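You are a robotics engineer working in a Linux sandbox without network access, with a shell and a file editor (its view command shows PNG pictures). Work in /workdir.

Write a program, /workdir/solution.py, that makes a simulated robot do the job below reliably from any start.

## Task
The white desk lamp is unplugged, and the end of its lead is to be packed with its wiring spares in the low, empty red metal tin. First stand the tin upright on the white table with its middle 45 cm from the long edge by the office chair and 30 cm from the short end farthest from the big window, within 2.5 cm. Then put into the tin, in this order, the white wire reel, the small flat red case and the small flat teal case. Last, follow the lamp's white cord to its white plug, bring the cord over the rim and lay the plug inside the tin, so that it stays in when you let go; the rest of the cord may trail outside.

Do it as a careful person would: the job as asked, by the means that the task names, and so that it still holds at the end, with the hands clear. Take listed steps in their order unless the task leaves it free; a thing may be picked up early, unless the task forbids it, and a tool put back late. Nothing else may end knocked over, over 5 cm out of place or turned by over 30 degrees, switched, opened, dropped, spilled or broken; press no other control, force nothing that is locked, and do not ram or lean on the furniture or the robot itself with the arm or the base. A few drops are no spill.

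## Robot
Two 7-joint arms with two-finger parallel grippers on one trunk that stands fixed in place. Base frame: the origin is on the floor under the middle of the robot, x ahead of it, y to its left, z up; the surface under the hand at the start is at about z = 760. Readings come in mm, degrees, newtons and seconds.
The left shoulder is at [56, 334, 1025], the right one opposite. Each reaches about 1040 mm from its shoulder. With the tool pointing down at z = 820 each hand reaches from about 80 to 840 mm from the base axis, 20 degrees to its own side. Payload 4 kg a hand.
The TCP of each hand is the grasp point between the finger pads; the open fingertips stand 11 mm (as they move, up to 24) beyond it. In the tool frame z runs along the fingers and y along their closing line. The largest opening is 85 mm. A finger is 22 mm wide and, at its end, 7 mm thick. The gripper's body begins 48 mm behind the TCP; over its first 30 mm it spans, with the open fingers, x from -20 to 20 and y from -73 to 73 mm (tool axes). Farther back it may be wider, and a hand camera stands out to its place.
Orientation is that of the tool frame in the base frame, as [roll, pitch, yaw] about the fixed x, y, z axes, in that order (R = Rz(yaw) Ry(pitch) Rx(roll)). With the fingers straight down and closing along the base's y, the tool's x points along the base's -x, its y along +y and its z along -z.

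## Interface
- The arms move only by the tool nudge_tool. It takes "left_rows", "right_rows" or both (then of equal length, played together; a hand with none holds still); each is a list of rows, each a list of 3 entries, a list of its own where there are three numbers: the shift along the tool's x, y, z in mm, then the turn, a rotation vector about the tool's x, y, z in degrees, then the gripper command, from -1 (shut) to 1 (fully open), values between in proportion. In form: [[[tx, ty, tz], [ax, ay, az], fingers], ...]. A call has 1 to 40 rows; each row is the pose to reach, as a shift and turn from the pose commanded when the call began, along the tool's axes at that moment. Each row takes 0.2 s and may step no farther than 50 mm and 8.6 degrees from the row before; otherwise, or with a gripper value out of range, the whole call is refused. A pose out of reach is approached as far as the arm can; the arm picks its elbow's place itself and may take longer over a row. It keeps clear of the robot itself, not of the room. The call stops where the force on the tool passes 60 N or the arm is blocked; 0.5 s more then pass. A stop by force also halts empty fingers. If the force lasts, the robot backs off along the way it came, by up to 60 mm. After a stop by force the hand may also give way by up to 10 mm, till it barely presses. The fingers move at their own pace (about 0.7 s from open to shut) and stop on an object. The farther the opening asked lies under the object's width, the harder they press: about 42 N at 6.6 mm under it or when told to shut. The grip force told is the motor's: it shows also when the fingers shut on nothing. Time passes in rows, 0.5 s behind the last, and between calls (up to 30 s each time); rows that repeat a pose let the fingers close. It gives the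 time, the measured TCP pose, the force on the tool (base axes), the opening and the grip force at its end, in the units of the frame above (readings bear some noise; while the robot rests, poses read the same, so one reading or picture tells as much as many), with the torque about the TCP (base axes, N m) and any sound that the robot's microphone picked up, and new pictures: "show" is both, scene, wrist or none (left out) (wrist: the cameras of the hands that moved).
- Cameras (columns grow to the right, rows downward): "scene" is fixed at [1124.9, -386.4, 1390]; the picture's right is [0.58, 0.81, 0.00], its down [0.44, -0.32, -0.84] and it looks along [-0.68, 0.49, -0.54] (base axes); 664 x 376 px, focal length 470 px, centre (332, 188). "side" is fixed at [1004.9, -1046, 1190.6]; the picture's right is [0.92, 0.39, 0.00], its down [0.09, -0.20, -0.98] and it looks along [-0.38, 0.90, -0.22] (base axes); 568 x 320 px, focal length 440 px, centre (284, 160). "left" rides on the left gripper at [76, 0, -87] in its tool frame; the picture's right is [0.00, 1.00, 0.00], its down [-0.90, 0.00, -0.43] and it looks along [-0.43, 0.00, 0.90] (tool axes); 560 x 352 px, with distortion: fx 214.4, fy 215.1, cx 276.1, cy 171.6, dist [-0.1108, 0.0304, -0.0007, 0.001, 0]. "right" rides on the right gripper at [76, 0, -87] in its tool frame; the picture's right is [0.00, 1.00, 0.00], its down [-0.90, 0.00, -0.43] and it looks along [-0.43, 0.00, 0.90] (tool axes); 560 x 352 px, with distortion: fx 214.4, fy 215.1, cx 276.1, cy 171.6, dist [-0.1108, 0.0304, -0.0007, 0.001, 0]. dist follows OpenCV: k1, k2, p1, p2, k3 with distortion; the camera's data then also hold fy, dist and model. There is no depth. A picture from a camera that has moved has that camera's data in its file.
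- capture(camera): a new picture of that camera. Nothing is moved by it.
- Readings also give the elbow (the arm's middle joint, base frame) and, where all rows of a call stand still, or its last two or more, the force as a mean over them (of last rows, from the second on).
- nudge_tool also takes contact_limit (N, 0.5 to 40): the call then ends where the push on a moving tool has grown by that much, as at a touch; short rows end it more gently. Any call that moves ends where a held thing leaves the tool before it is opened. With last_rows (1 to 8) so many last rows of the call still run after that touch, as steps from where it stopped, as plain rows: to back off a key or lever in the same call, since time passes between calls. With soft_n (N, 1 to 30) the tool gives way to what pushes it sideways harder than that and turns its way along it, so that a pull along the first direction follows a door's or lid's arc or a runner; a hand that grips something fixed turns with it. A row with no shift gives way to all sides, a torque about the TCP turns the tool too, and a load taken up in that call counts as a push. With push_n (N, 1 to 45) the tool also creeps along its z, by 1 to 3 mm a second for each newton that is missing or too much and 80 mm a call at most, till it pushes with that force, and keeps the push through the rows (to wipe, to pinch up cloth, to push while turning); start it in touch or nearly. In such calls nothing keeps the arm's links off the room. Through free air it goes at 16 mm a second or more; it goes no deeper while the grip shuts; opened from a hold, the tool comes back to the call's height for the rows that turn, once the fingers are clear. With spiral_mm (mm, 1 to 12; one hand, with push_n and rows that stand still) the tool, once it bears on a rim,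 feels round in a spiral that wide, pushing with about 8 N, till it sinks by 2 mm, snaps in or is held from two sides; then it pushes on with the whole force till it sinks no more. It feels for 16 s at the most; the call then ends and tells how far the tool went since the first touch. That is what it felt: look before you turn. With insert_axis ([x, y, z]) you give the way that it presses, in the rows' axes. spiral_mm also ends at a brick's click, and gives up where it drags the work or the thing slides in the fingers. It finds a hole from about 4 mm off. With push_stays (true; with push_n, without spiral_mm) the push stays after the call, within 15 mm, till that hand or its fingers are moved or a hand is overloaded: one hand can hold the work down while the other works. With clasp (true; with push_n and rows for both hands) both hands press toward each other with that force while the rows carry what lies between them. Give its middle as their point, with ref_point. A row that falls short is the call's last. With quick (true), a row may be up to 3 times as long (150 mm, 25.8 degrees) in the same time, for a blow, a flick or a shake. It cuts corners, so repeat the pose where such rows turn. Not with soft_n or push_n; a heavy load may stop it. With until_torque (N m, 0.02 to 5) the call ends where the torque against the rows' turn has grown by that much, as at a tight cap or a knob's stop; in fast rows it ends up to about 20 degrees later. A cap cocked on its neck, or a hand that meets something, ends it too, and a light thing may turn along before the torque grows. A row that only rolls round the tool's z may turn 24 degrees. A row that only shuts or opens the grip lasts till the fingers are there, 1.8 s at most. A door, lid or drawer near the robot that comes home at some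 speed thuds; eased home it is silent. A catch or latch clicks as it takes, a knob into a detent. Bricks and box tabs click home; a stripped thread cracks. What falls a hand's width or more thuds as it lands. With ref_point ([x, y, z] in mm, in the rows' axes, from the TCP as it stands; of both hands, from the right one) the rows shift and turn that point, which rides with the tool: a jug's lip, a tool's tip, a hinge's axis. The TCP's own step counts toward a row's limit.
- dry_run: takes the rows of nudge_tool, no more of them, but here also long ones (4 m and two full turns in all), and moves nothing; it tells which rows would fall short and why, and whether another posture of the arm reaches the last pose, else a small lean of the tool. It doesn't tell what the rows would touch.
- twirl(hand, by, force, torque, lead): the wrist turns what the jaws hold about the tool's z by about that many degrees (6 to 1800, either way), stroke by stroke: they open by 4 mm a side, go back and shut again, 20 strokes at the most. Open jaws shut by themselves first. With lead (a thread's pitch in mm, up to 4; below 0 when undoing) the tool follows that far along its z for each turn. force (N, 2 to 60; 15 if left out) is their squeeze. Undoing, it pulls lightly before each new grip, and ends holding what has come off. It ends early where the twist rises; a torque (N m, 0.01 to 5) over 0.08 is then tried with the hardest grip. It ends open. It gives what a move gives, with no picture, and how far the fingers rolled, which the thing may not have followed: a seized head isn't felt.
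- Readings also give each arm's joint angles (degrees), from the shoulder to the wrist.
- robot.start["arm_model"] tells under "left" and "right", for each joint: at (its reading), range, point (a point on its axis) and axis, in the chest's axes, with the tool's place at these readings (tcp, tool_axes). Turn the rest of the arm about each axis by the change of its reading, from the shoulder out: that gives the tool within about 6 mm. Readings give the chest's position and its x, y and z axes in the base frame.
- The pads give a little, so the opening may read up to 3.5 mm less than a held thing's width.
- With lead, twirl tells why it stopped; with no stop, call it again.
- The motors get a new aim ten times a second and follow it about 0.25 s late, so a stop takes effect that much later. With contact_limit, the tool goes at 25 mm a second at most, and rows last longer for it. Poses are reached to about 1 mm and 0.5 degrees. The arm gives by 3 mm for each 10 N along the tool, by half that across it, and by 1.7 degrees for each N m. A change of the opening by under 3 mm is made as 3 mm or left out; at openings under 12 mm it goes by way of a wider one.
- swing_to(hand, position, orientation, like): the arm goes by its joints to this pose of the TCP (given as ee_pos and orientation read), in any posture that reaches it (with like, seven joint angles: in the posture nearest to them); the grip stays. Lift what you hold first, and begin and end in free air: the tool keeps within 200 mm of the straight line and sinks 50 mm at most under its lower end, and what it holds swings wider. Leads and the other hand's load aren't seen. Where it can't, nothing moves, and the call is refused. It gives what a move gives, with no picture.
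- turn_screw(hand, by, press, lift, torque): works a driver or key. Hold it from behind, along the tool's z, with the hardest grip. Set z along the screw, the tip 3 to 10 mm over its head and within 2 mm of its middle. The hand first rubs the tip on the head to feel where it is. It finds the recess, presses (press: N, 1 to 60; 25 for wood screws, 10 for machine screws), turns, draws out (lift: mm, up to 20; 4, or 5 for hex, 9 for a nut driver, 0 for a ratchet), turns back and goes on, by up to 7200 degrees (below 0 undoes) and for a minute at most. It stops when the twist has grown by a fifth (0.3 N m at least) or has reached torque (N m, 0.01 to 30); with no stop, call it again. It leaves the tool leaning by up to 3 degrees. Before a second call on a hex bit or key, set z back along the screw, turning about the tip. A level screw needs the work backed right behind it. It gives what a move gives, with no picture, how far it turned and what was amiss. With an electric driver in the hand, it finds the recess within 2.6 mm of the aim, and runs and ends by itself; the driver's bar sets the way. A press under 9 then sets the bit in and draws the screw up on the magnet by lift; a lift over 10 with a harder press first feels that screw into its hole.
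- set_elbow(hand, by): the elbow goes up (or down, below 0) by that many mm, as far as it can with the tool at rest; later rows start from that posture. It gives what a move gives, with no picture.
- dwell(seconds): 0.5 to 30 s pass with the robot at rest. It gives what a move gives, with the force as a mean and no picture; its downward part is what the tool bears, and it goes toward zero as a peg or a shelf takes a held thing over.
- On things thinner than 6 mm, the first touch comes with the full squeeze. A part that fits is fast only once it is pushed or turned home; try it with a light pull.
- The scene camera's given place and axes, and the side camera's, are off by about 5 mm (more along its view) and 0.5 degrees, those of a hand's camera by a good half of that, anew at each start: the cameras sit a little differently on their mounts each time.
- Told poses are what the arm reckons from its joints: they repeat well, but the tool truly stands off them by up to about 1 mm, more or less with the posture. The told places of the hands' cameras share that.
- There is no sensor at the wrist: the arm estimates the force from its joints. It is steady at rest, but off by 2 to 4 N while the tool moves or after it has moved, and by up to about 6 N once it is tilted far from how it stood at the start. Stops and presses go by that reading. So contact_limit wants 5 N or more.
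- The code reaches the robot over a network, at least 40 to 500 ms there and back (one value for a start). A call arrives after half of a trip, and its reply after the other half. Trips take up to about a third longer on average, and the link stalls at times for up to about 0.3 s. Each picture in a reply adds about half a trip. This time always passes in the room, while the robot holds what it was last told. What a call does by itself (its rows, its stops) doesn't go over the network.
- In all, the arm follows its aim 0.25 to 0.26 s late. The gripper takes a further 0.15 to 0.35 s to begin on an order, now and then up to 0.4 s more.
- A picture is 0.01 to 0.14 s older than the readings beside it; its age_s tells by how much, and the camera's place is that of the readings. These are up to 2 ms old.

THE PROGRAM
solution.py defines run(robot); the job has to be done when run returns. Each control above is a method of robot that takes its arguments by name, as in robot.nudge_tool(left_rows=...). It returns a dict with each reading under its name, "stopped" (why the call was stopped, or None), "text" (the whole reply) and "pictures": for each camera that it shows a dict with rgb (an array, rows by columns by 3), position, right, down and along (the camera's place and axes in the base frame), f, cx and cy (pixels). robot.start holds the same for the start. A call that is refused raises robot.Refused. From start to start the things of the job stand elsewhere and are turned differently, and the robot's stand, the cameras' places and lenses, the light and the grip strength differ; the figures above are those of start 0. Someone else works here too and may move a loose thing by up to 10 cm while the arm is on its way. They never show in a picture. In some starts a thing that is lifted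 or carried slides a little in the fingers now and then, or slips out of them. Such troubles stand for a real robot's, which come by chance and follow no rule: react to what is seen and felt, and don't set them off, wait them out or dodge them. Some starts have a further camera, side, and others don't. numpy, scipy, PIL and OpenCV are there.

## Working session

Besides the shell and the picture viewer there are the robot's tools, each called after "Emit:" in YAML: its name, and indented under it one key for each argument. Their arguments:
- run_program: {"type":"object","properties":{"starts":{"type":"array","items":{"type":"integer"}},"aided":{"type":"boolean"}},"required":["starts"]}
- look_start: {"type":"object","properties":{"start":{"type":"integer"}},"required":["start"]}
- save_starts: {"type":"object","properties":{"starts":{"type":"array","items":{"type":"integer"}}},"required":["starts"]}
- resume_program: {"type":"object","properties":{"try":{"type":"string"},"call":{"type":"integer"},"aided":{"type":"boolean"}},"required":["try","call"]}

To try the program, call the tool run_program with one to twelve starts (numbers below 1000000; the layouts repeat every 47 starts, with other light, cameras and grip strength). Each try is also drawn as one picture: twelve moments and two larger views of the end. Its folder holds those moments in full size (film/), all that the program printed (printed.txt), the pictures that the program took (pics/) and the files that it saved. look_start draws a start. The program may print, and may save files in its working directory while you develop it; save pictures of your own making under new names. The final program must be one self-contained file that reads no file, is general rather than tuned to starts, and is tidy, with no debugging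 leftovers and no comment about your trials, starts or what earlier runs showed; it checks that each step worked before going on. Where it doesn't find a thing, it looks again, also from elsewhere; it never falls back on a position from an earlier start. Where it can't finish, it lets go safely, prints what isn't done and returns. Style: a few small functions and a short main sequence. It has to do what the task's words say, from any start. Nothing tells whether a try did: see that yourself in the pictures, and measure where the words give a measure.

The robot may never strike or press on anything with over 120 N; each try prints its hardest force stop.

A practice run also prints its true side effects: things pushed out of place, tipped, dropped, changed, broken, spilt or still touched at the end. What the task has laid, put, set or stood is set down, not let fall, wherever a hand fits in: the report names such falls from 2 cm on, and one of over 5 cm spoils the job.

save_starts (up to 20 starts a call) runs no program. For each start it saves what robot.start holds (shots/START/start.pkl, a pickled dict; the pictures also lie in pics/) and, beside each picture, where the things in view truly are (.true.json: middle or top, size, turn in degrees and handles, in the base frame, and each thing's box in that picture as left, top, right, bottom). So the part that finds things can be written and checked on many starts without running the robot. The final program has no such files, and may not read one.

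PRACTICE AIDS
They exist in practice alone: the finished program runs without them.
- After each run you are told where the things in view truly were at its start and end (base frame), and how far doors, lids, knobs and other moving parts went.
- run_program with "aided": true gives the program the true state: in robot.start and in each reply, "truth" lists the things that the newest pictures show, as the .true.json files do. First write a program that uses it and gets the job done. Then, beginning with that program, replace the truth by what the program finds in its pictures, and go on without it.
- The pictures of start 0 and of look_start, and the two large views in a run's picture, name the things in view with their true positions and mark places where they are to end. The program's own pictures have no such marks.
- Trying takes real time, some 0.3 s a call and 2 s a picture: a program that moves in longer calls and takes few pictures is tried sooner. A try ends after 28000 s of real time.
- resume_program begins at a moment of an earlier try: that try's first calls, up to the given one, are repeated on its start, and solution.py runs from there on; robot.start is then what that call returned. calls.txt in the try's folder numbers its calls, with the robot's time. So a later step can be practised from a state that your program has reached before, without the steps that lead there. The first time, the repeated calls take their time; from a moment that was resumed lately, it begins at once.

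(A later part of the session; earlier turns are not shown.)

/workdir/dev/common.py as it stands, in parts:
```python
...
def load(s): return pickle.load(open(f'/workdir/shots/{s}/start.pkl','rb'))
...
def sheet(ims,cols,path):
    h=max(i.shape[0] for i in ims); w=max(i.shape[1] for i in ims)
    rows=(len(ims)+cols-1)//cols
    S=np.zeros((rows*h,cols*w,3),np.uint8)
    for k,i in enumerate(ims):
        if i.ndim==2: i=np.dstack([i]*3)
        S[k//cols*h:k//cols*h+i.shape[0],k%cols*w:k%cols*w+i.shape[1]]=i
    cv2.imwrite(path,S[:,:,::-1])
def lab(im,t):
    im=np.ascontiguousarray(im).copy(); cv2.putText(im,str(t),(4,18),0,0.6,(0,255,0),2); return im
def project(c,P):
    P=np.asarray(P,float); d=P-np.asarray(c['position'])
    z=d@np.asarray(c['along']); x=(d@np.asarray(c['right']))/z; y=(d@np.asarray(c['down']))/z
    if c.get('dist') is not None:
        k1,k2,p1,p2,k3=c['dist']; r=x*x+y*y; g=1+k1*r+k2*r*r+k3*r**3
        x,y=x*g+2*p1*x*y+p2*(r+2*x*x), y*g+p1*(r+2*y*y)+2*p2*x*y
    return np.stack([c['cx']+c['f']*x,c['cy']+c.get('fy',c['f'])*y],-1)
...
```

View /workdir/tmp/a.png

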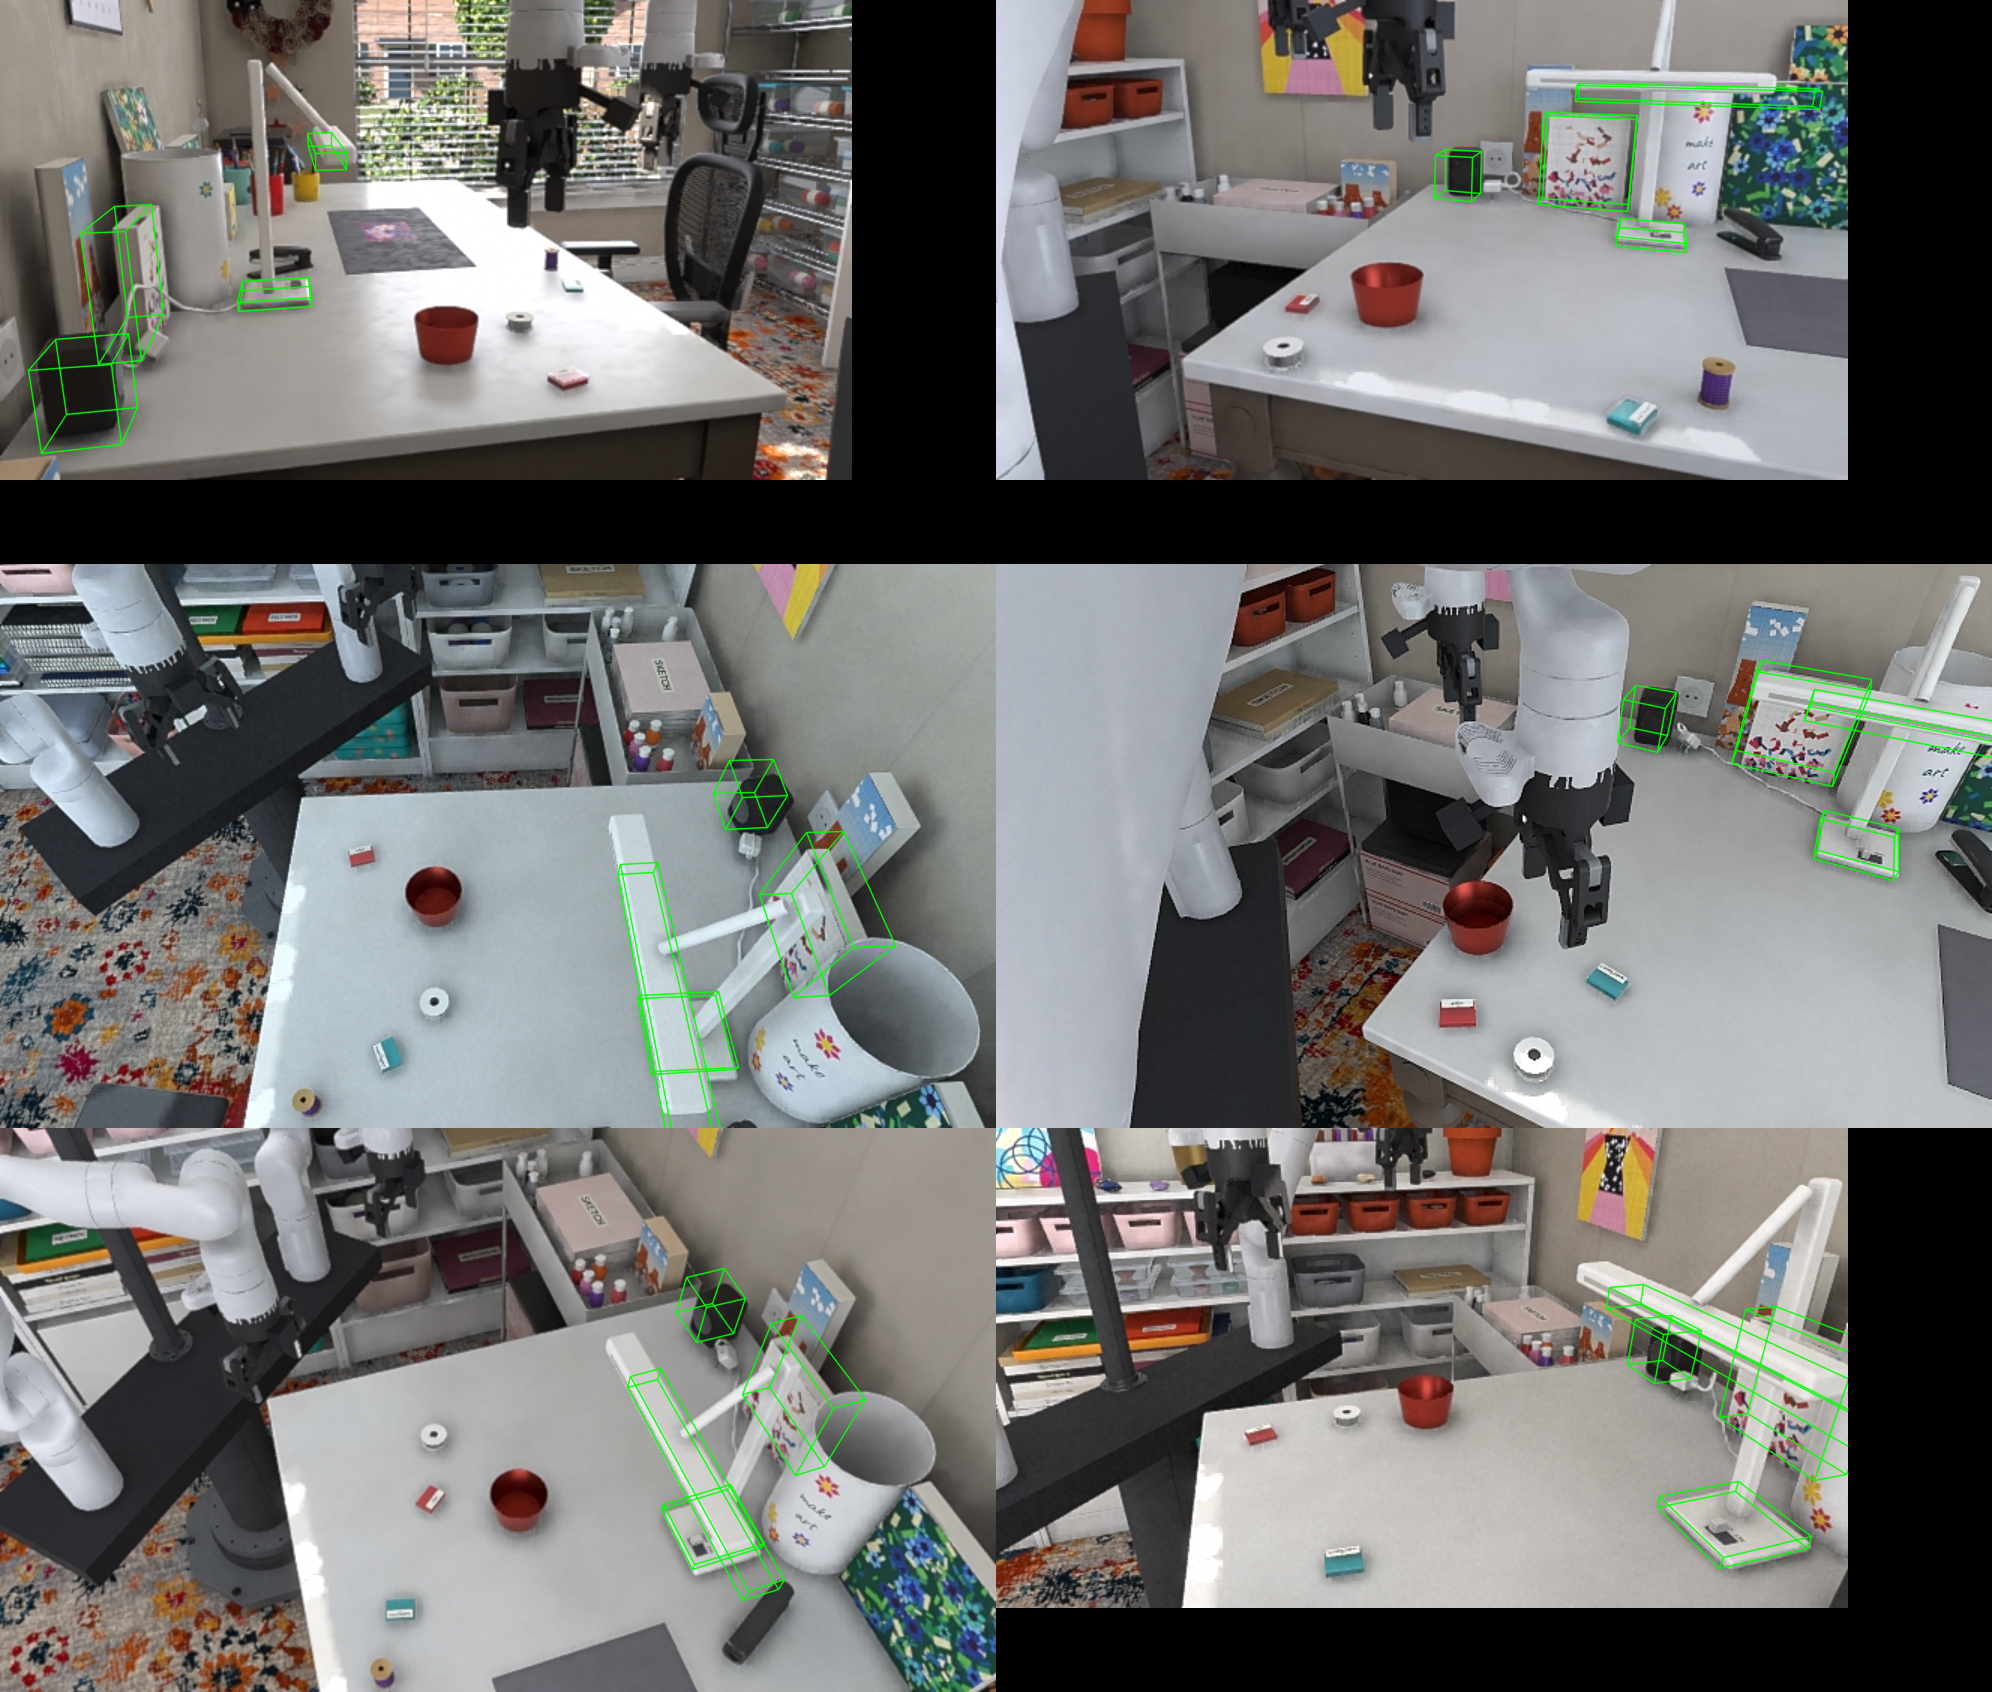

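```bash
cd /workdir/dev; cat > kin.py <<'E'
import numpy as np
from scipy.spatial.transform import Rotation as Rot
from scipy.optimize import least_squares
def fk(m,q,chest=np.array([0,0,1024.9]),all=False):
    R=np.eye(3);t=np.zeros(3);pts=[]
    for a,p,ax,qq in zip(m['at'],m['point'],m['axis'],q):
        p=np.array(p);ax=np.array(ax)/np.linalg.norm(ax)
        pts.append(R@p+t+chest)
        r=Rot.from_rotvec(ax*np.radians(qq-a)).as_matrix()
        t=R@(p-r@p)+t;R=R@r
    out=R@np.array(m['tcp'])+t+chest, R@np.array(m['tool_axes']).T
    return out+(pts,) if all else out
def ik(m,p,R,q0):
    lo,hi=np.array(m['range']).T
    def f(q):
        P,RR=fk(m,q); return np.r_[P-p,300*Rot.from_matrix(RR@R.T).as_rotvec(),0.002*(q-q0)]
    s=least_squares(f,np.clip(q0,lo+1,hi-1),bounds=(lo,hi))
    return s.x,np.linalg.norm(s.fun[:6])
def attitude(heading,tilt,roll=0):
    return Rot.from_euler('ZYZ',[heading,180-tilt,180+roll],degrees=True).as_matrix()
E
python3 -c "
from kin import *
from common import *
np.set_printoptions(precision=2,suppress=True)
print(attitude(0,0)); print(attitude(0,60))
for s in [0,8,16,15]:
  d=load(s)
  print(s,d['left_joint angles'],d['right_joint angles'])
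m=load(0)['arm_model']['left']
print(fk(m,[0,0,0,0,0,0,0],all=True))
print(fk(m,[0,50,0,60,0,50,90]))
print(fk(m,[0,50,0,60,0,50,-90]))
m=load(0)['arm_model']['right']
print(fk(m,[0,50,0,60,0,50,90]))
print(fk(m,[0,50,0,60,0,50,-90]))
"
```

```text
[[ 1.  0.  0.]
 [ 0. -1.  0.]
 [ 0.  0. -1.]]
[[ 0.5   0.    0.87]
 [ 0.   -1.    0.  ]
 [ 0.87  0.   -0.5 ]]
0 [-42.3, 30.2, -97.3, 83.7, 30.4, 99.1, 129.2] [2.2, 19.5, -35.9, 80.1, 11.2, 84.0, 142.2]
8 [-2.1, 16.5, -38.0, 74.1, 10.1, 92.7, 145.8] [-3.7, 14.2, -35.7, 76.7, 8.2, 91.7, 149.1]
16 [33.8, 23.0, 60.5, 84.9, -20.1, 83.7, -153.2] [18.1, 23.0, -21.1, 78.7, 8.2, 79.8, 140.9]
15 [1.5, 15.8, -32.2, 77.1, 8.4, 89.6, 147.2] [-42.5, 32.8, -83.8, 82.5, 32.7, 93.0, 141.8]
(array([  59.98,  328.62, 2069.55]), array([[-1.,  0.,  0.],
       [-0., -1.,  0.],
       [ 0.,  0.,  1.]]), [array([ 60. , 330. , 896.5]), array([  60.03,  335.38, 1024.9 ]), array([  60.02,  341.7 , 1235.24]), array([  60.  ,  335.31, 1445.7 ]), array([  60.03,  328.95, 1654.08]), array([  60.  ,  328.75, 1760.05]), array([  60.  ,  328.6 , 1927.55])])
(array([783.63, 328.66, 897.07]), array([[-0.  , -0.94,  0.34],
       [-1.  ,  0.  ,  0.  ],
       [-0.  , -0.34, -0.94]]))
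(array([783.6 , 328.68, 897.06]), array([[ 0.  ,  0.94,  0.34],
       [ 1.  , -0.  ,  0.  ],
       [ 0.  ,  0.34, -0.94]]))
(array([ 783.54, -328.62,  896.93]), array([[-0.  ,  0.94,  0.34],
       [ 1.  ,  0.  ,  0.  ],
       [-0.  ,  0.34, -0.94]]))
(array([ 783.51, -328.68,  896.92]), array([[ 0.  , -0.94,  0.34],
       [-1.  , -0.  ,  0.  ],
       [ 0.  , -0.34, -0.94]]))
```

```bash
cd /workdir/dev; cat > lib0.py <<'E'
import numpy as np, cv2, pickle
from scipy.spatial.transform import Rotation as Rot, Slerp
U=np.array([1,-1,0])/2**.5; V=np.array([1,1,0])/2**.5; Z=np.array([0,0,1.])
SH={'left':np.array([60,333,1025.]),'right':np.array([60,-333,1025.])}
CAM=np.array([76,0,-87.])
def attitude(heading,tilt,roll=0):
    return Rot.from_euler('ZYZ',[heading,180-tilt,180+roll],degrees=True).as_matrix()
def bearing(side,p):
    d=np.asarray(p)[:2]-SH[side][:2]; return np.degrees(np.arctan2(d[1],d[0]))
def stretch(side,p,R): return np.linalg.norm(p-309.5*R[:,2]-SH[side])
class Bot:
    def __init__(s,robot):
        s.r=robot; s.last=robot.start; s.grip={'left':1.,'right':1.}; s.T={}; s.log=[]; s.up(robot.start,'start')
    def up(s,o,tag=''):
        if 'left_ee_pos' in o: s.last=o
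        for t in (o.get('truth') or []) if not isinstance(o.get('truth'),dict) else o['truth'].get('things',[]): s.T[t['name']]=t
        if o.get('pictures'): s.log.append((tag,o))
        return o
    def save(s): pickle.dump(s.log,open('log.pkl','wb'))
    def pose(s,side): return np.array(s.last[side+'_ee_pos']),Rot.from_euler('xyz',s.last[side+'_orientation'],degrees=True).as_matrix()
    def move(s,side,p,R=None,width=None,step=35,show='none',tag='',**kw):
        p0,R0=s.pose(side); R=R0 if R is None else R; p=np.asarray(p,float)
        if width is not None: s.grip[side]=float(np.clip(width/42.5-1,-1,1))
        rv=Rot.from_matrix(R0.T@R).as_rotvec(degrees=True); d=R0.T@(p-p0)
        n=int(max(np.linalg.norm(d)/step,np.linalg.norm(rv)/8,0)+1)
        rows=[[(d*k/n).tolist(),(rv*k/n).tolist(),s.grip[side]] for k in range(1,n+1)]
        o=s.up(s.r.nudge_tool(**{side+'_rows':rows},show=show,**kw),tag)
        q,Q=s.pose(side)
        print(tag,'t',o['time_s'],'err',np.round(q-p,1),round(np.degrees(Rot.from_matrix(Q.T@R).magnitude()),1),'str',round(stretch(side,p,R)),'F',o[side+'_ft_force'],'w',o[side+'_grip_width'],o[side+'_grasp_force'],o[side+'_joint angles'],o['stopped'])
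        return o
    def swing(s,side,p,R):
        az=bearing(side,p)*(1 if side=='right' else -1)
        o=s.up(s.r.swing_to(hand=side,position=list(map(float,p)),orientation=Rot.from_matrix(R).as_euler('xyz',degrees=True).tolist(),like=[az,10,0,90,0,60,0]))
        print(o['text']); return o
    def view(s,side,target,heading,down,dist,tag='',show='wrist',off=5):
        R=attitude(heading,90-down+25.5+off-0)
        h=np.radians(heading);e=np.radians(down)
        c=np.asarray(target)-dist*np.array([np.cos(h)*np.cos(e),np.sin(h)*np.cos(e),-np.sin(e)])
        p=c-R@CAM
        return s.move(side,p,R,show=show,tag=tag)
E
cat > ex1.py <<'E'
def run(robot):
    b=Bot(robot)
    print(type(robot.start['truth']),robot.start['truth'])
    corner=np.array([291,-35,0.])
    plug=np.array(b.T['desk lamp plug']['centre']); tin=np.array(b.T['scrap tin']['centre'])
    b.swing('right',[400,-400,1100],attitude(0,10))
    b.swing('left',[480,250,1100],attitude(-15,20))
    o=b.move('left',[560,150,1100],attitude(-20,25),show='both',tag='survey'); print(o['text'])
    h=bearing('left',plug)
    b.move('left',[650,400,1050],attitude(h,40))
    b.view('left',plug,h,50,330,'p0',show='both')
    b.view('left',plug,h,60,260,'p1')
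    b.view('left',plug,h,45,230,'p2')
    b.view('left',plug,h+25,45,260,'p3')
    b.view('left',plug,h-25,45,270,'p4')
    b.view('left',plug,h,35,230,'p5',show='both')
    b.move('left',[650,330,1000],attitude(0,30))
    h=bearing('left',tin)
    b.view('left',tin,h,90,230,'t0')
    b.view('left',tin,h,90,170,'t1')
    b.view('left',tin,h,60,200,'t2')
    b.view('left',tin,h,40,220,'t3')
    for n in ['clip case']:
        t=np.array(b.T[n]['centre']);h=bearing('left',t)
        b.move('left',b.pose('left')[0]+60*Z)
        b.view('left',t,h,90,220,'c0')
        b.view('left',t,h,90,150,'c1')
    b.move('left',[500,300,1050],attitude(0,20))
    t=np.array(b.T['wire reel']['centre']);h=bearing('right',t)
    b.view('right',t,h,80,250,'r0')
    b.view('right',t,h,80,150,'r1')
    b.view('right',t,h,50,180,'r2',show='both')
    for w in [85,60,48,38,20,0]:
        b.move('right',b.pose('right')[0],width=w,show='wrist',tag='w%d'%w)
    b.save()
E
cat lib0.py ex1.py > ../solution.py
```

```text
(no output)
```

Emit:
run_program:
  starts: [8]
  aided: true

```text
start 8: the program ran to its end; ended at 66 s after 28 calls; force stops 0; side effects: none; picture: runs/002_start8/film.png
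truly, at the start (base frame, mm): scrap tin middle [682.0, -24.0, 790.0], turned 41.0 degrees; art table top top [1153.0, -473.0, 760.0], turned -45.0 degrees; wire reel middle [813.0, -155.0, 770.0], turned 161.0 degrees; clip case middle [499.0, -45.0, 767.0], turned -122.0 degrees; washer case middle [815.0, -261.0, 767.0], turned -21.0 degrees; desk lamp plug middle [1040.0, 458.0, 781.0], turned 22.0 degrees
truly, at the end (base frame, mm): scrap tin middle [682.0, -24.0, 790.0], turned 41.0 degrees; art table top top [1153.0, -473.0, 760.0], turned -45.0 degrees; wire reel middle [813.0, -155.0, 770.0], turned 161.0 degrees; clip case middle [499.0, -45.0, 767.0], turned -122.0 degrees; washer case middle [815.0, -261.0, 767.0], turned -21.0 degrees; desk lamp plug middle [1040.0, 458.0, 781.0], turned 22.0 degrees; thread spool middle [785.0, -389.0, 782.0], turned -45.0 degrees; desk lamp switch middle [1133.0, 41.0, 784.0], slid to 0.0 (shut 0.0, open 16.0); desk lamp head middle [1049.0, 23.0, 1062.0], turned to -0.0 degrees (shut 0.0, open 70.0)
truly, parts that move: desk lamp head turns from 0 (shut) to 70 (open) degrees: -0 at the start, -0 to -0 on the way, -0 at the end; desk lamp switch slides from 0 (shut) to 16 (open) mm: 0 at the start, 0 to 0 on the way, 0 at the end
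[ 0.2  0.  -0.6] 0.5 str 639 F [2.2, 2.9, -2.0] w 85.1 0.1 [9.9, 71.7, 3.3, 60.7, -64.9, -43.1, 41.7] None
p4 t 30.0 err [ 0.  -1.3  0.8] 0.4 str 633 F [0.3, 2.6, -2.1] w 85.1 0.0 [-30.1, 71.4, -14.0, 61.5, 72.5, -37.8, -39.4] None
p5 t 32.0 err [-0.7  1.8  0.3] 0.4 str 597 F [0.8, 3.9, -2.1] w 85.1 0.0 [-19.2, 79.0, -22.0, 71.9, 6.9, -52.9, 18.1] None
 t 34.8 err [-0.5 -1.1 -1. ] 0.3 str 499 F [-0.9, 1.1, 0.3] w 85.1 0.0 [13.7, 22.2, 19.2, 97.0, -16.0, 32.3, 13.5] None
t0 t 37.7 err [ 1.6 -0.7 -1.9] 0.6 str 559 F [0.8, 2.7, 0.4] w 85.1 0.1 [34.5, 41.0, 8.5, 81.9, -11.7, 27.7, 8.8] None
t1 t 38.8 err [-0.   0.6 -0.3] 0.1 str 546 F [0.7, 2.0, 0.2] w 85.1 0.1 [32.5, 45.5, 5.5, 85.7, -12.6, 19.0, 11.0] None
t2 t 40.9 err [ 0.1 -0.5  0.4] 0.4 str 387 F [0.5, 4.3, -1.0] w 85.1 0.0 [20.5, 48.0, -11.9, 118.5, -3.7, -46.5, 10.9] None
t3 t 42.5 err [-0.2  0.4  0.5] 0.3 str 343 F [0.2, 3.9, -1.7] w 85.1 0.0 [21.1, 66.5, -10.0, 126.7, 3.1, -93.1, 10.0] None
 t 43.6 err [-0.1 -0.2 -0.4] 0.1 str 324 F [0.2, 2.2, -1.4] w 85.1 0.1 [20.5, 56.4, -11.5, 130.1, 1.4, -86.5, 9.8] None
c0 t 46.0 err [-0.1 -0.2  0. ] 0.1 str 417 F [-0.7, 0.4, -0.7] w 85.1 0.2 [44.4, 29.6, 5.7, 113.2, -24.7, 7.4, 24.3] None
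c1 t 47.3 err [-0.2 -0.  -0.2] 0.5 str 403 F [1.5, 0.8, 0.3] w 85.1 0.0 [38.2, 38.8, -3.3, 115.5, -24.5, -5.1, 25.1] None
 t 51.2 err [ 2.6 -0.3 -0.8] 0.3 str 461 F [1.2, 1.4, -0.8] w 85.1 0.0 [39.8, 5.9, 38.9, 104.5, -4.1, 51.1, 0.7] None
r0 t 54.6 err [ 0.2 -0.2  0.3] 0.2 str 540 F [-1.6, 1.1, -0.4] w 85.1 0.0 [13.5, 42.5, 1.0, 86.6, -4.2, 10.7, 4.1] None
r1 t 56.1 err [-0.3 -0.1 -0.7] 0.3 str 546 F [-2.9, 0.5, 0.1] w 85.1 0.0 [12.4, 53.6, -0.7, 85.6, -4.0, 0.1, 4.5] None
r2 t 57.9 err [-0.2  0.1  0.3] 0.2 str 438 F [0.0, 3.4, -0.6] w 85.1 0.0 [9.9, 62.5, -4.1, 108.5, 0.3, -61.5, 3.9] None
w85 t 59.0 err [ 0.2  0.  -0.9] 0.1 str 438 F [0.1, 3.2, -0.4] w 85.1 0.1 [9.9, 62.6, -4.1, 108.5, 0.3, -61.6, 3.9] None
w60 t 60.3 err [0.  0.  0.1] 0.1 str 438 F [0.1, 3.2, -0.2] w 60.5 0.2 [9.9, 62.6, -4.1, 108.5, 0.3, -61.6, 3.9] None
w48 t 61.6 err [0. 0. 0.] 0.0 str 438 F [0.1, 3.2, -0.2] w 48.3 0.0 [9.9, 62.6, -4.1, 108.5, 0.3, -61.6, 3.9] None
w38 t 63.0 err [0. 0. 0.] 0.0 str 438 F [0.0, 3.1, -0.2] w 38.1 0.1 [9.9, 62.6, -4.1, 108.5, 0.3, -61.6, 3.9] None
w20 t 64.3 err [0. 0. 0.] 0.0 str 438 F [0.2, 3.1, -0.2] w 20.0 0.1 [9.9, 62.6, -4.1, 108.5, 0.3, -61.6, 3.9] None
w0 t 65.7 err [0. 0. 0.] 0.0 str 438 F [0.3, 3.1, -0.1] w 0.0 32.2 [9.9, 62.6, -4.1, 108.5, 0.3, -61.6, 3.9] None
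```

```bash
cd /workdir; ls runs/002_start8 runs/002_start8/*/ | head -90; head -c 3500 runs/002_start8/printed.txt; cd dev; python3 -c "
from common import *
L=pickle.load(open('../runs/002_start8/log.pkl','rb'))
ims=[lab(cv2.resize(o['pictures']['left']['rgb'],None,fx=1.5,fy=1.5,interpolation=cv2.INTER_CUBIC),t) for t,o in L if t.startswith('p')]
sheet(ims,2,'../tmp/a.png')
"
```

```text
runs/002_start8:
calls.txt
film
film.png
log.pkl
pics
printed.txt
solution.py

runs/002_start8/film/:
00_0s.png
01_8s.png
02_15s.png
03_17s.png
04_22s.png
05_30s.png
06_38s.png
07_44s.png
08_51s.png
09_58s.png
10_63s.png
11_66s.png

runs/002_start8/pics/:
000_left.json
000_left.png
000_right.json
000_right.png
000_scene.json
000_scene.png
000_side.json
000_side.png
005_left.json
005_left.png
005_scene.json
005_scene.png
007_left.json
007_left.png
007_scene.json
007_scene.png
008_left.json
008_left.png
009_left.json
009_left.png
010_left.json
010_left.png
011_left.json
011_left.png
013_left.json
013_left.png
013_scene.json
013_scene.png
015_left.json
015_left.png
017_left.json
017_left.png
018_left.json
018_left.png
019_left.json
019_left.png
022_left.json
022_left.png
023_left.json
023_left.png
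026_right.json
026_right.png
027_right.json
027_right.png
028_right.json
028_right.png
028_scene.json
028_scene.png
029_right.json
029_right.png
030_right.json
030_right.png
031_right.json
031_right.png
032_right.json
032_right.png
034_right.json
034_right.png
035_right.json
035_right.png
<class 'list'> [{'name': 'scrap tin', 'centre': [682.0, -24.0, 790.0], 'size': [100.0, 98.0, 60.0], 'yaw': 41.0, 'tilt': 0, 'foot_top_z': [760.0, 820.0]}, {'name': 'art table top', 'top': [1153.0, -473.0, 760.0], 'size': [1760.0, 540.0], 'yaw': -45.0}, {'name': 'wire reel', 'centre': [813.0, -155.0, 770.0], 'size': [48.0, 48.0, 20.0], 'yaw': 161.0, 'tilt': 0, 'foot_top_z': [760.0, 780.0]}, {'name': 'clip case', 'centre': [499.0, -45.0, 767.0], 'size': [50.0, 38.0, 14.0], 'yaw': -122.0, 'tilt': 0, 'foot_top_z': [760.0, 774.0]}, {'name': 'washer case', 'centre': [815.0, -261.0, 767.0], 'size': [50.0, 38.0, 14.0], 'yaw': -21.0, 'tilt': 0, 'foot_top_z': [760.0, 774.0]}, {'name': 'desk lamp plug', 'centre': [1040.0, 458.0, 781.0], 'size': [36.0, 40.0, 43.0], 'yaw': 22.0, 'tilt': 7, 'foot_top_z': [757.0, 805.0]}]
time_s: 7.6
left_ee_pos: [431.5, 159.7, 1135.6]
left_orientation: [-180.0, 0.0, -179.9]
left_ft_force: [-0.2, 0.5, 0.9]
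left_ft_torque: [0.03, -0.14, 0.1]
left_grip_width: 85.1
left_grasp_force: 0.1
left_joint angles: [-2.2, 16.5, -38.0, 74.1, 10.1, 92.7, 145.8]
left_elbow: [176.1, 341.0, 1429.1]
right_ee_pos: [400.3, -400.0, 1100.3]
right_orientation: [179.9, -10.1, 0.1]
right_ft_force: [-0.4, 1.0, 0.5]
right_ft_torque: [0.0, 0.05, 0.03]
right_grip_width: 85.1
right_grasp_force: 0.1
right_joint angles: [-3.4, -2.7, 10.0, 100.1, -1.9, 72.7, 13.9]
right_elbow: [41.1, -334.2, 1445.0]
chest position: [-0.1, 0.1, 1024.5]
chest axes: [[1.0, 0.0, 0.0], [0.0, 1.0, 0.0], [0.0, 0.0, 1.0]]
time_s: 15.4
left_ee_pos: [479.6, 250.1, 1100.1]
left_orientation: [-180.0, -20.2, -15.1]
left_ft_force: [0.4, 2.0, 0.5]
left_ft_torque: [-0.35, -0.11, -0.18]
left_grip_width: 85.1
left_grasp_force: 0.1
left_joint angles: [0.4, 1.8, -9.1, 98.2, -1.9, 59.9, 6.4]
left_elbow: [72.0, 334.7, 1445.1]
right_ee_pos: [400.4, -400.0, 1100.3]
right_orientation: [179.9, -10.1, 0.1]
right_ft_force: [-1.2, 0.4, 0.8]
right_ft_torque: [-0.06, -0.07, -0.05]
right_grip_width: 85.1
right_grasp_force: 0.0
right_joint angles: [-3.4, -2.7, 10.0, 100.1, -1.8, 72.7, 13.9]
right_elbow: [41.1, -334.2, 1445.0]
chest position: [-0.1, 0.1, 1024.5]
chest axes: [[1.0, 0.0, 0.0], [0.0, 1.0, 0.0], [0.0, 0.0, 1.0]]
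survey t 17.1 err [ 1.4 -0.6 -0.2] 0.4 str 536 F [1.2, 2.3, -0.4] w 85.1 0.1 [14.8, 13.1, -6.2, 86.9, 2.1, 55.4, -1.3] None
time_s: 17.1
left_ee_pos: [561.4, 149.4, 1099.8]
left_orientation: [-179.8, -24.7, -20.1]
left_ft_force: [1.2, 2.3, -0.4]
left_ft_torque: [-0.41, 0.12, -0.29]
left_grip_width: 85.1
left_grasp_force: 0.1
left_joint angles: [14.8, 13.1, -6.2, 86.9, 2.1, 55.4, -1.3]
left_elbow: [152.8, 311.0, 1434.9]
right_ee_pos: [400.4, -400.1, 1100.3]
right_orientation: [179.9, -10.1, 0.1]
right_ft_force: [-1.3, 0.1, 1.2]
right_ft_torque: [0.04, -0.1, -0.11]
right_grip_width: 85.1
right_grasp_force: 0.0
right_joint angles: [-3.4, -2.7, 10.0, 100.1, -1.8, 72.7, 13.9]
right_elbow: [41.1, -334.2, 1445.0]
left joints allow a turn about the tool's z of: [220.0, -180.0]
chest position: [-0.0, 0.1, 1024.5]
chest axes: [[1.0, 0.0, 0.0], [0.0, 1.0, 0.0], [0.0, 0.0, 1.0]]
 t 19.5 err [-1.   1.2 -1.3] 0.4 str 474 F [0.7, 2.2, 0.3] w 85.1 0.2 [-3.7, 15.7, 4.1, 101.4, -2.8, 22.9, 1.7] None
p0 t 21.8 err [-0.2 -1.1  1.6] 0.3 str 541 F [1.1, 1.3, -2.0] w 85.1 0.1 [-9.8, 53.3, -3.6, 86.2, -0.8, -30.0, 3.6] None
p1 t 23.1 err [-0.3  0.5 -1. ] 0.4 str 627 F [2.9, 2.3, -2.3] w 85.1 0.0 [-7.7, 61.2, -0.5, 63.7, -3.2, -5.6, 3.6] None
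p2 t 24.6 err [-0.  -0.1  0.1] 0.4 str 599 F [-0.3, 3.0, -2.0] 
```

View /workdir/tmp/a.png

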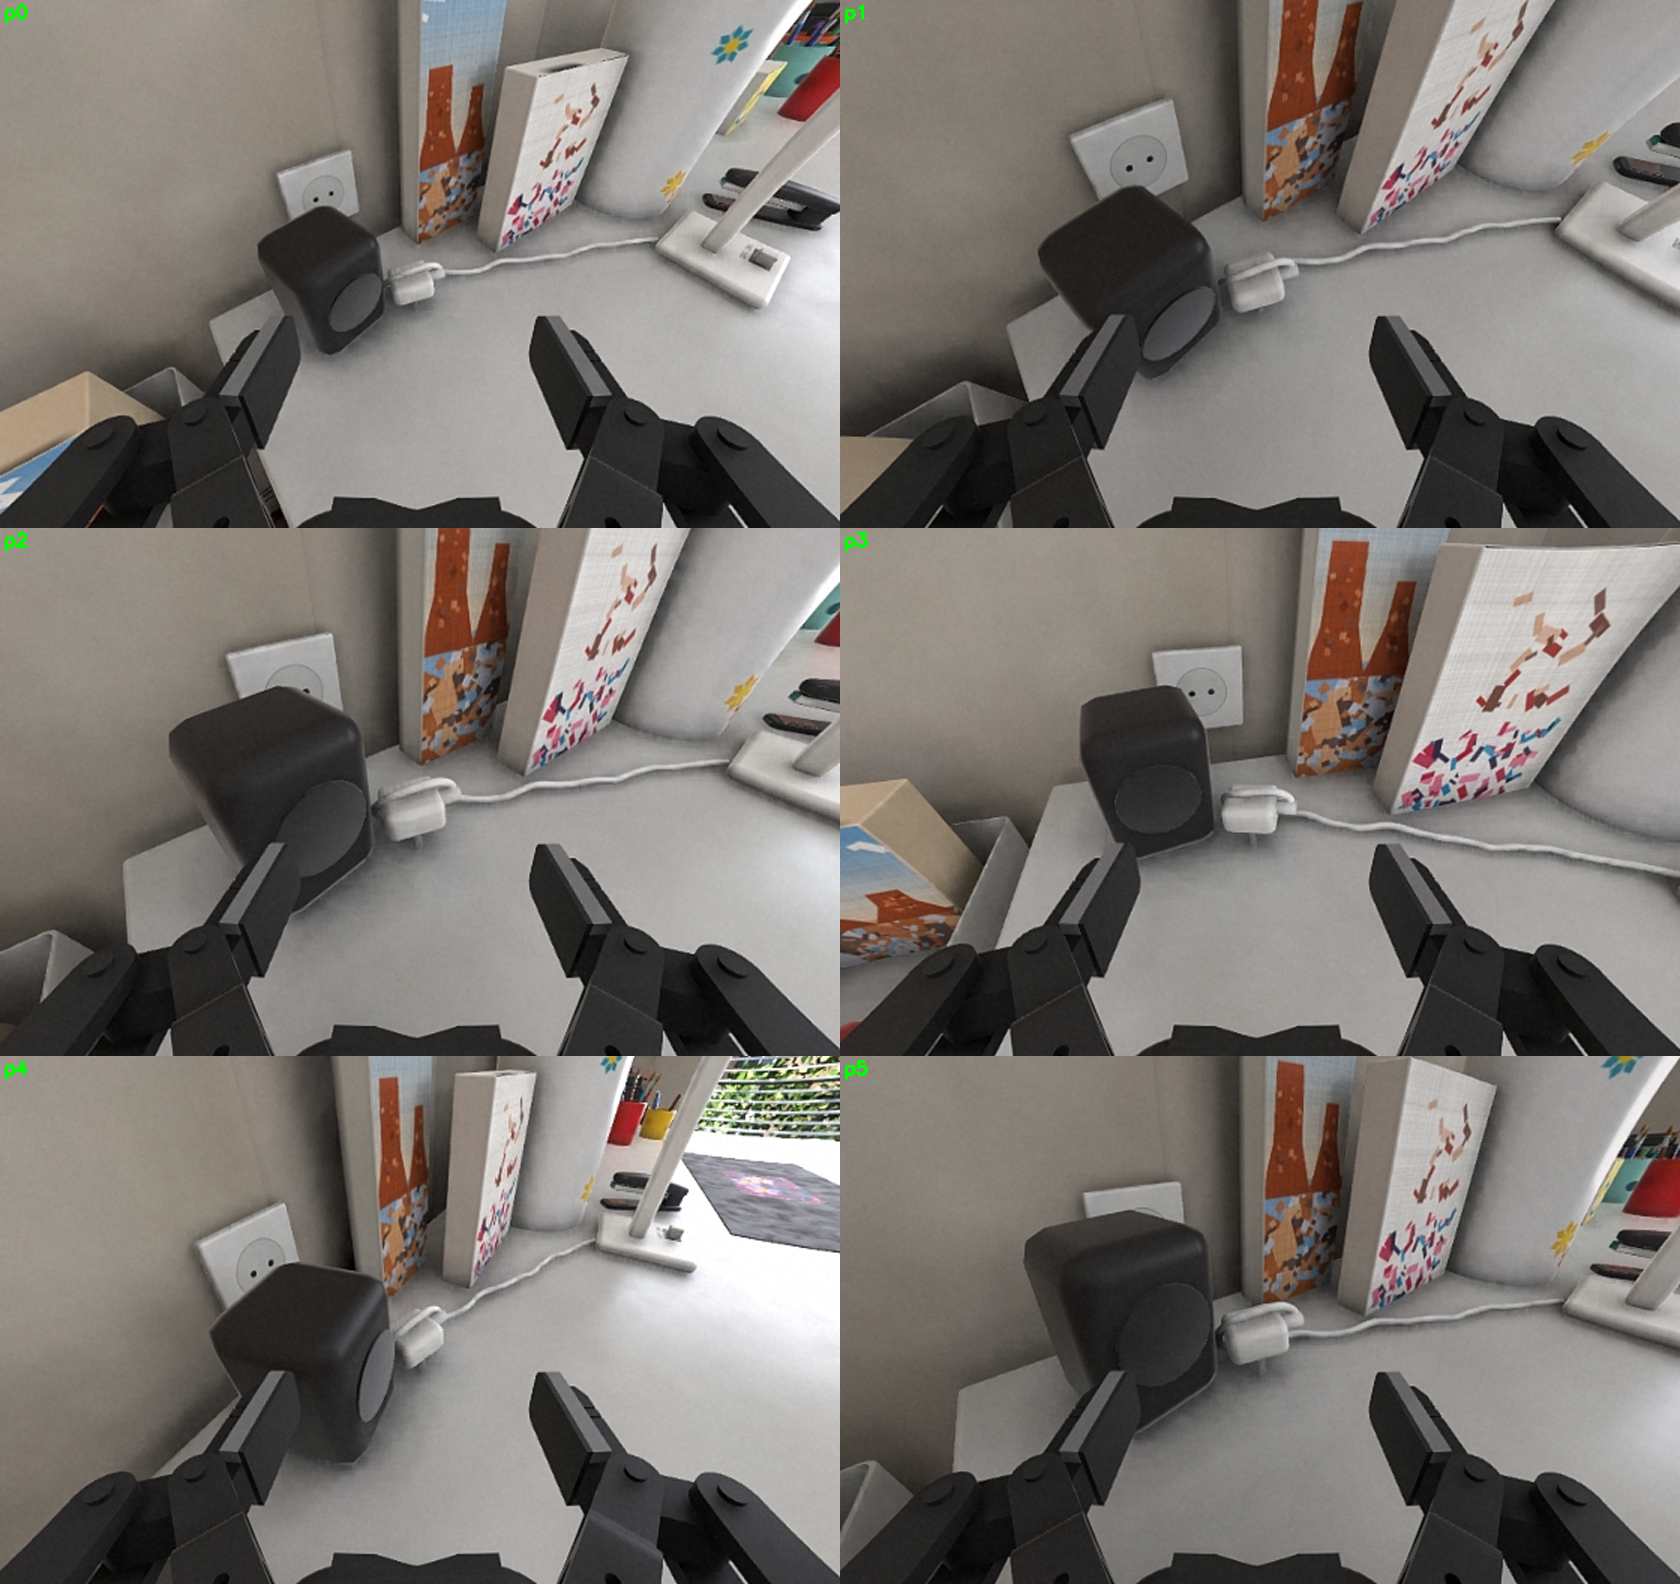

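```bash
cd /workdir/dev; cat >> common.py <<'E'
def crop(c,P,half=40,size=400):
    q=project(c,P); k=size/(2*half)
    M=np.array([[k,0,size/2-k*q[0]],[0,k,size/2-k*q[1]]])
    return cv2.warpAffine(c['rgb'],M,(size,size),flags=cv2.INTER_CUBIC),M
E
python3 -c "
from common import *
L=pickle.load(open('../runs/002_start8/log.pkl','rb'))
ims=[lab(crop(o['pictures']['left'],[1040,458,785],45,540)[0],t) for t,o in L if t.startswith('p')]
sheet(ims,3,'../tmp/a.png')
ims=[lab(list(o['pictures'].values())[-1]['rgb'] if 'scene' not in o['pictures'] else o['pictures'].get('left',o['pictures'].get('right'))['rgb'],t) for t,o in L if t[0] in 'tcrw' or t=='survey']
sheet(ims,4,'../tmp/b.png')
"
```

```text
(no output)
```

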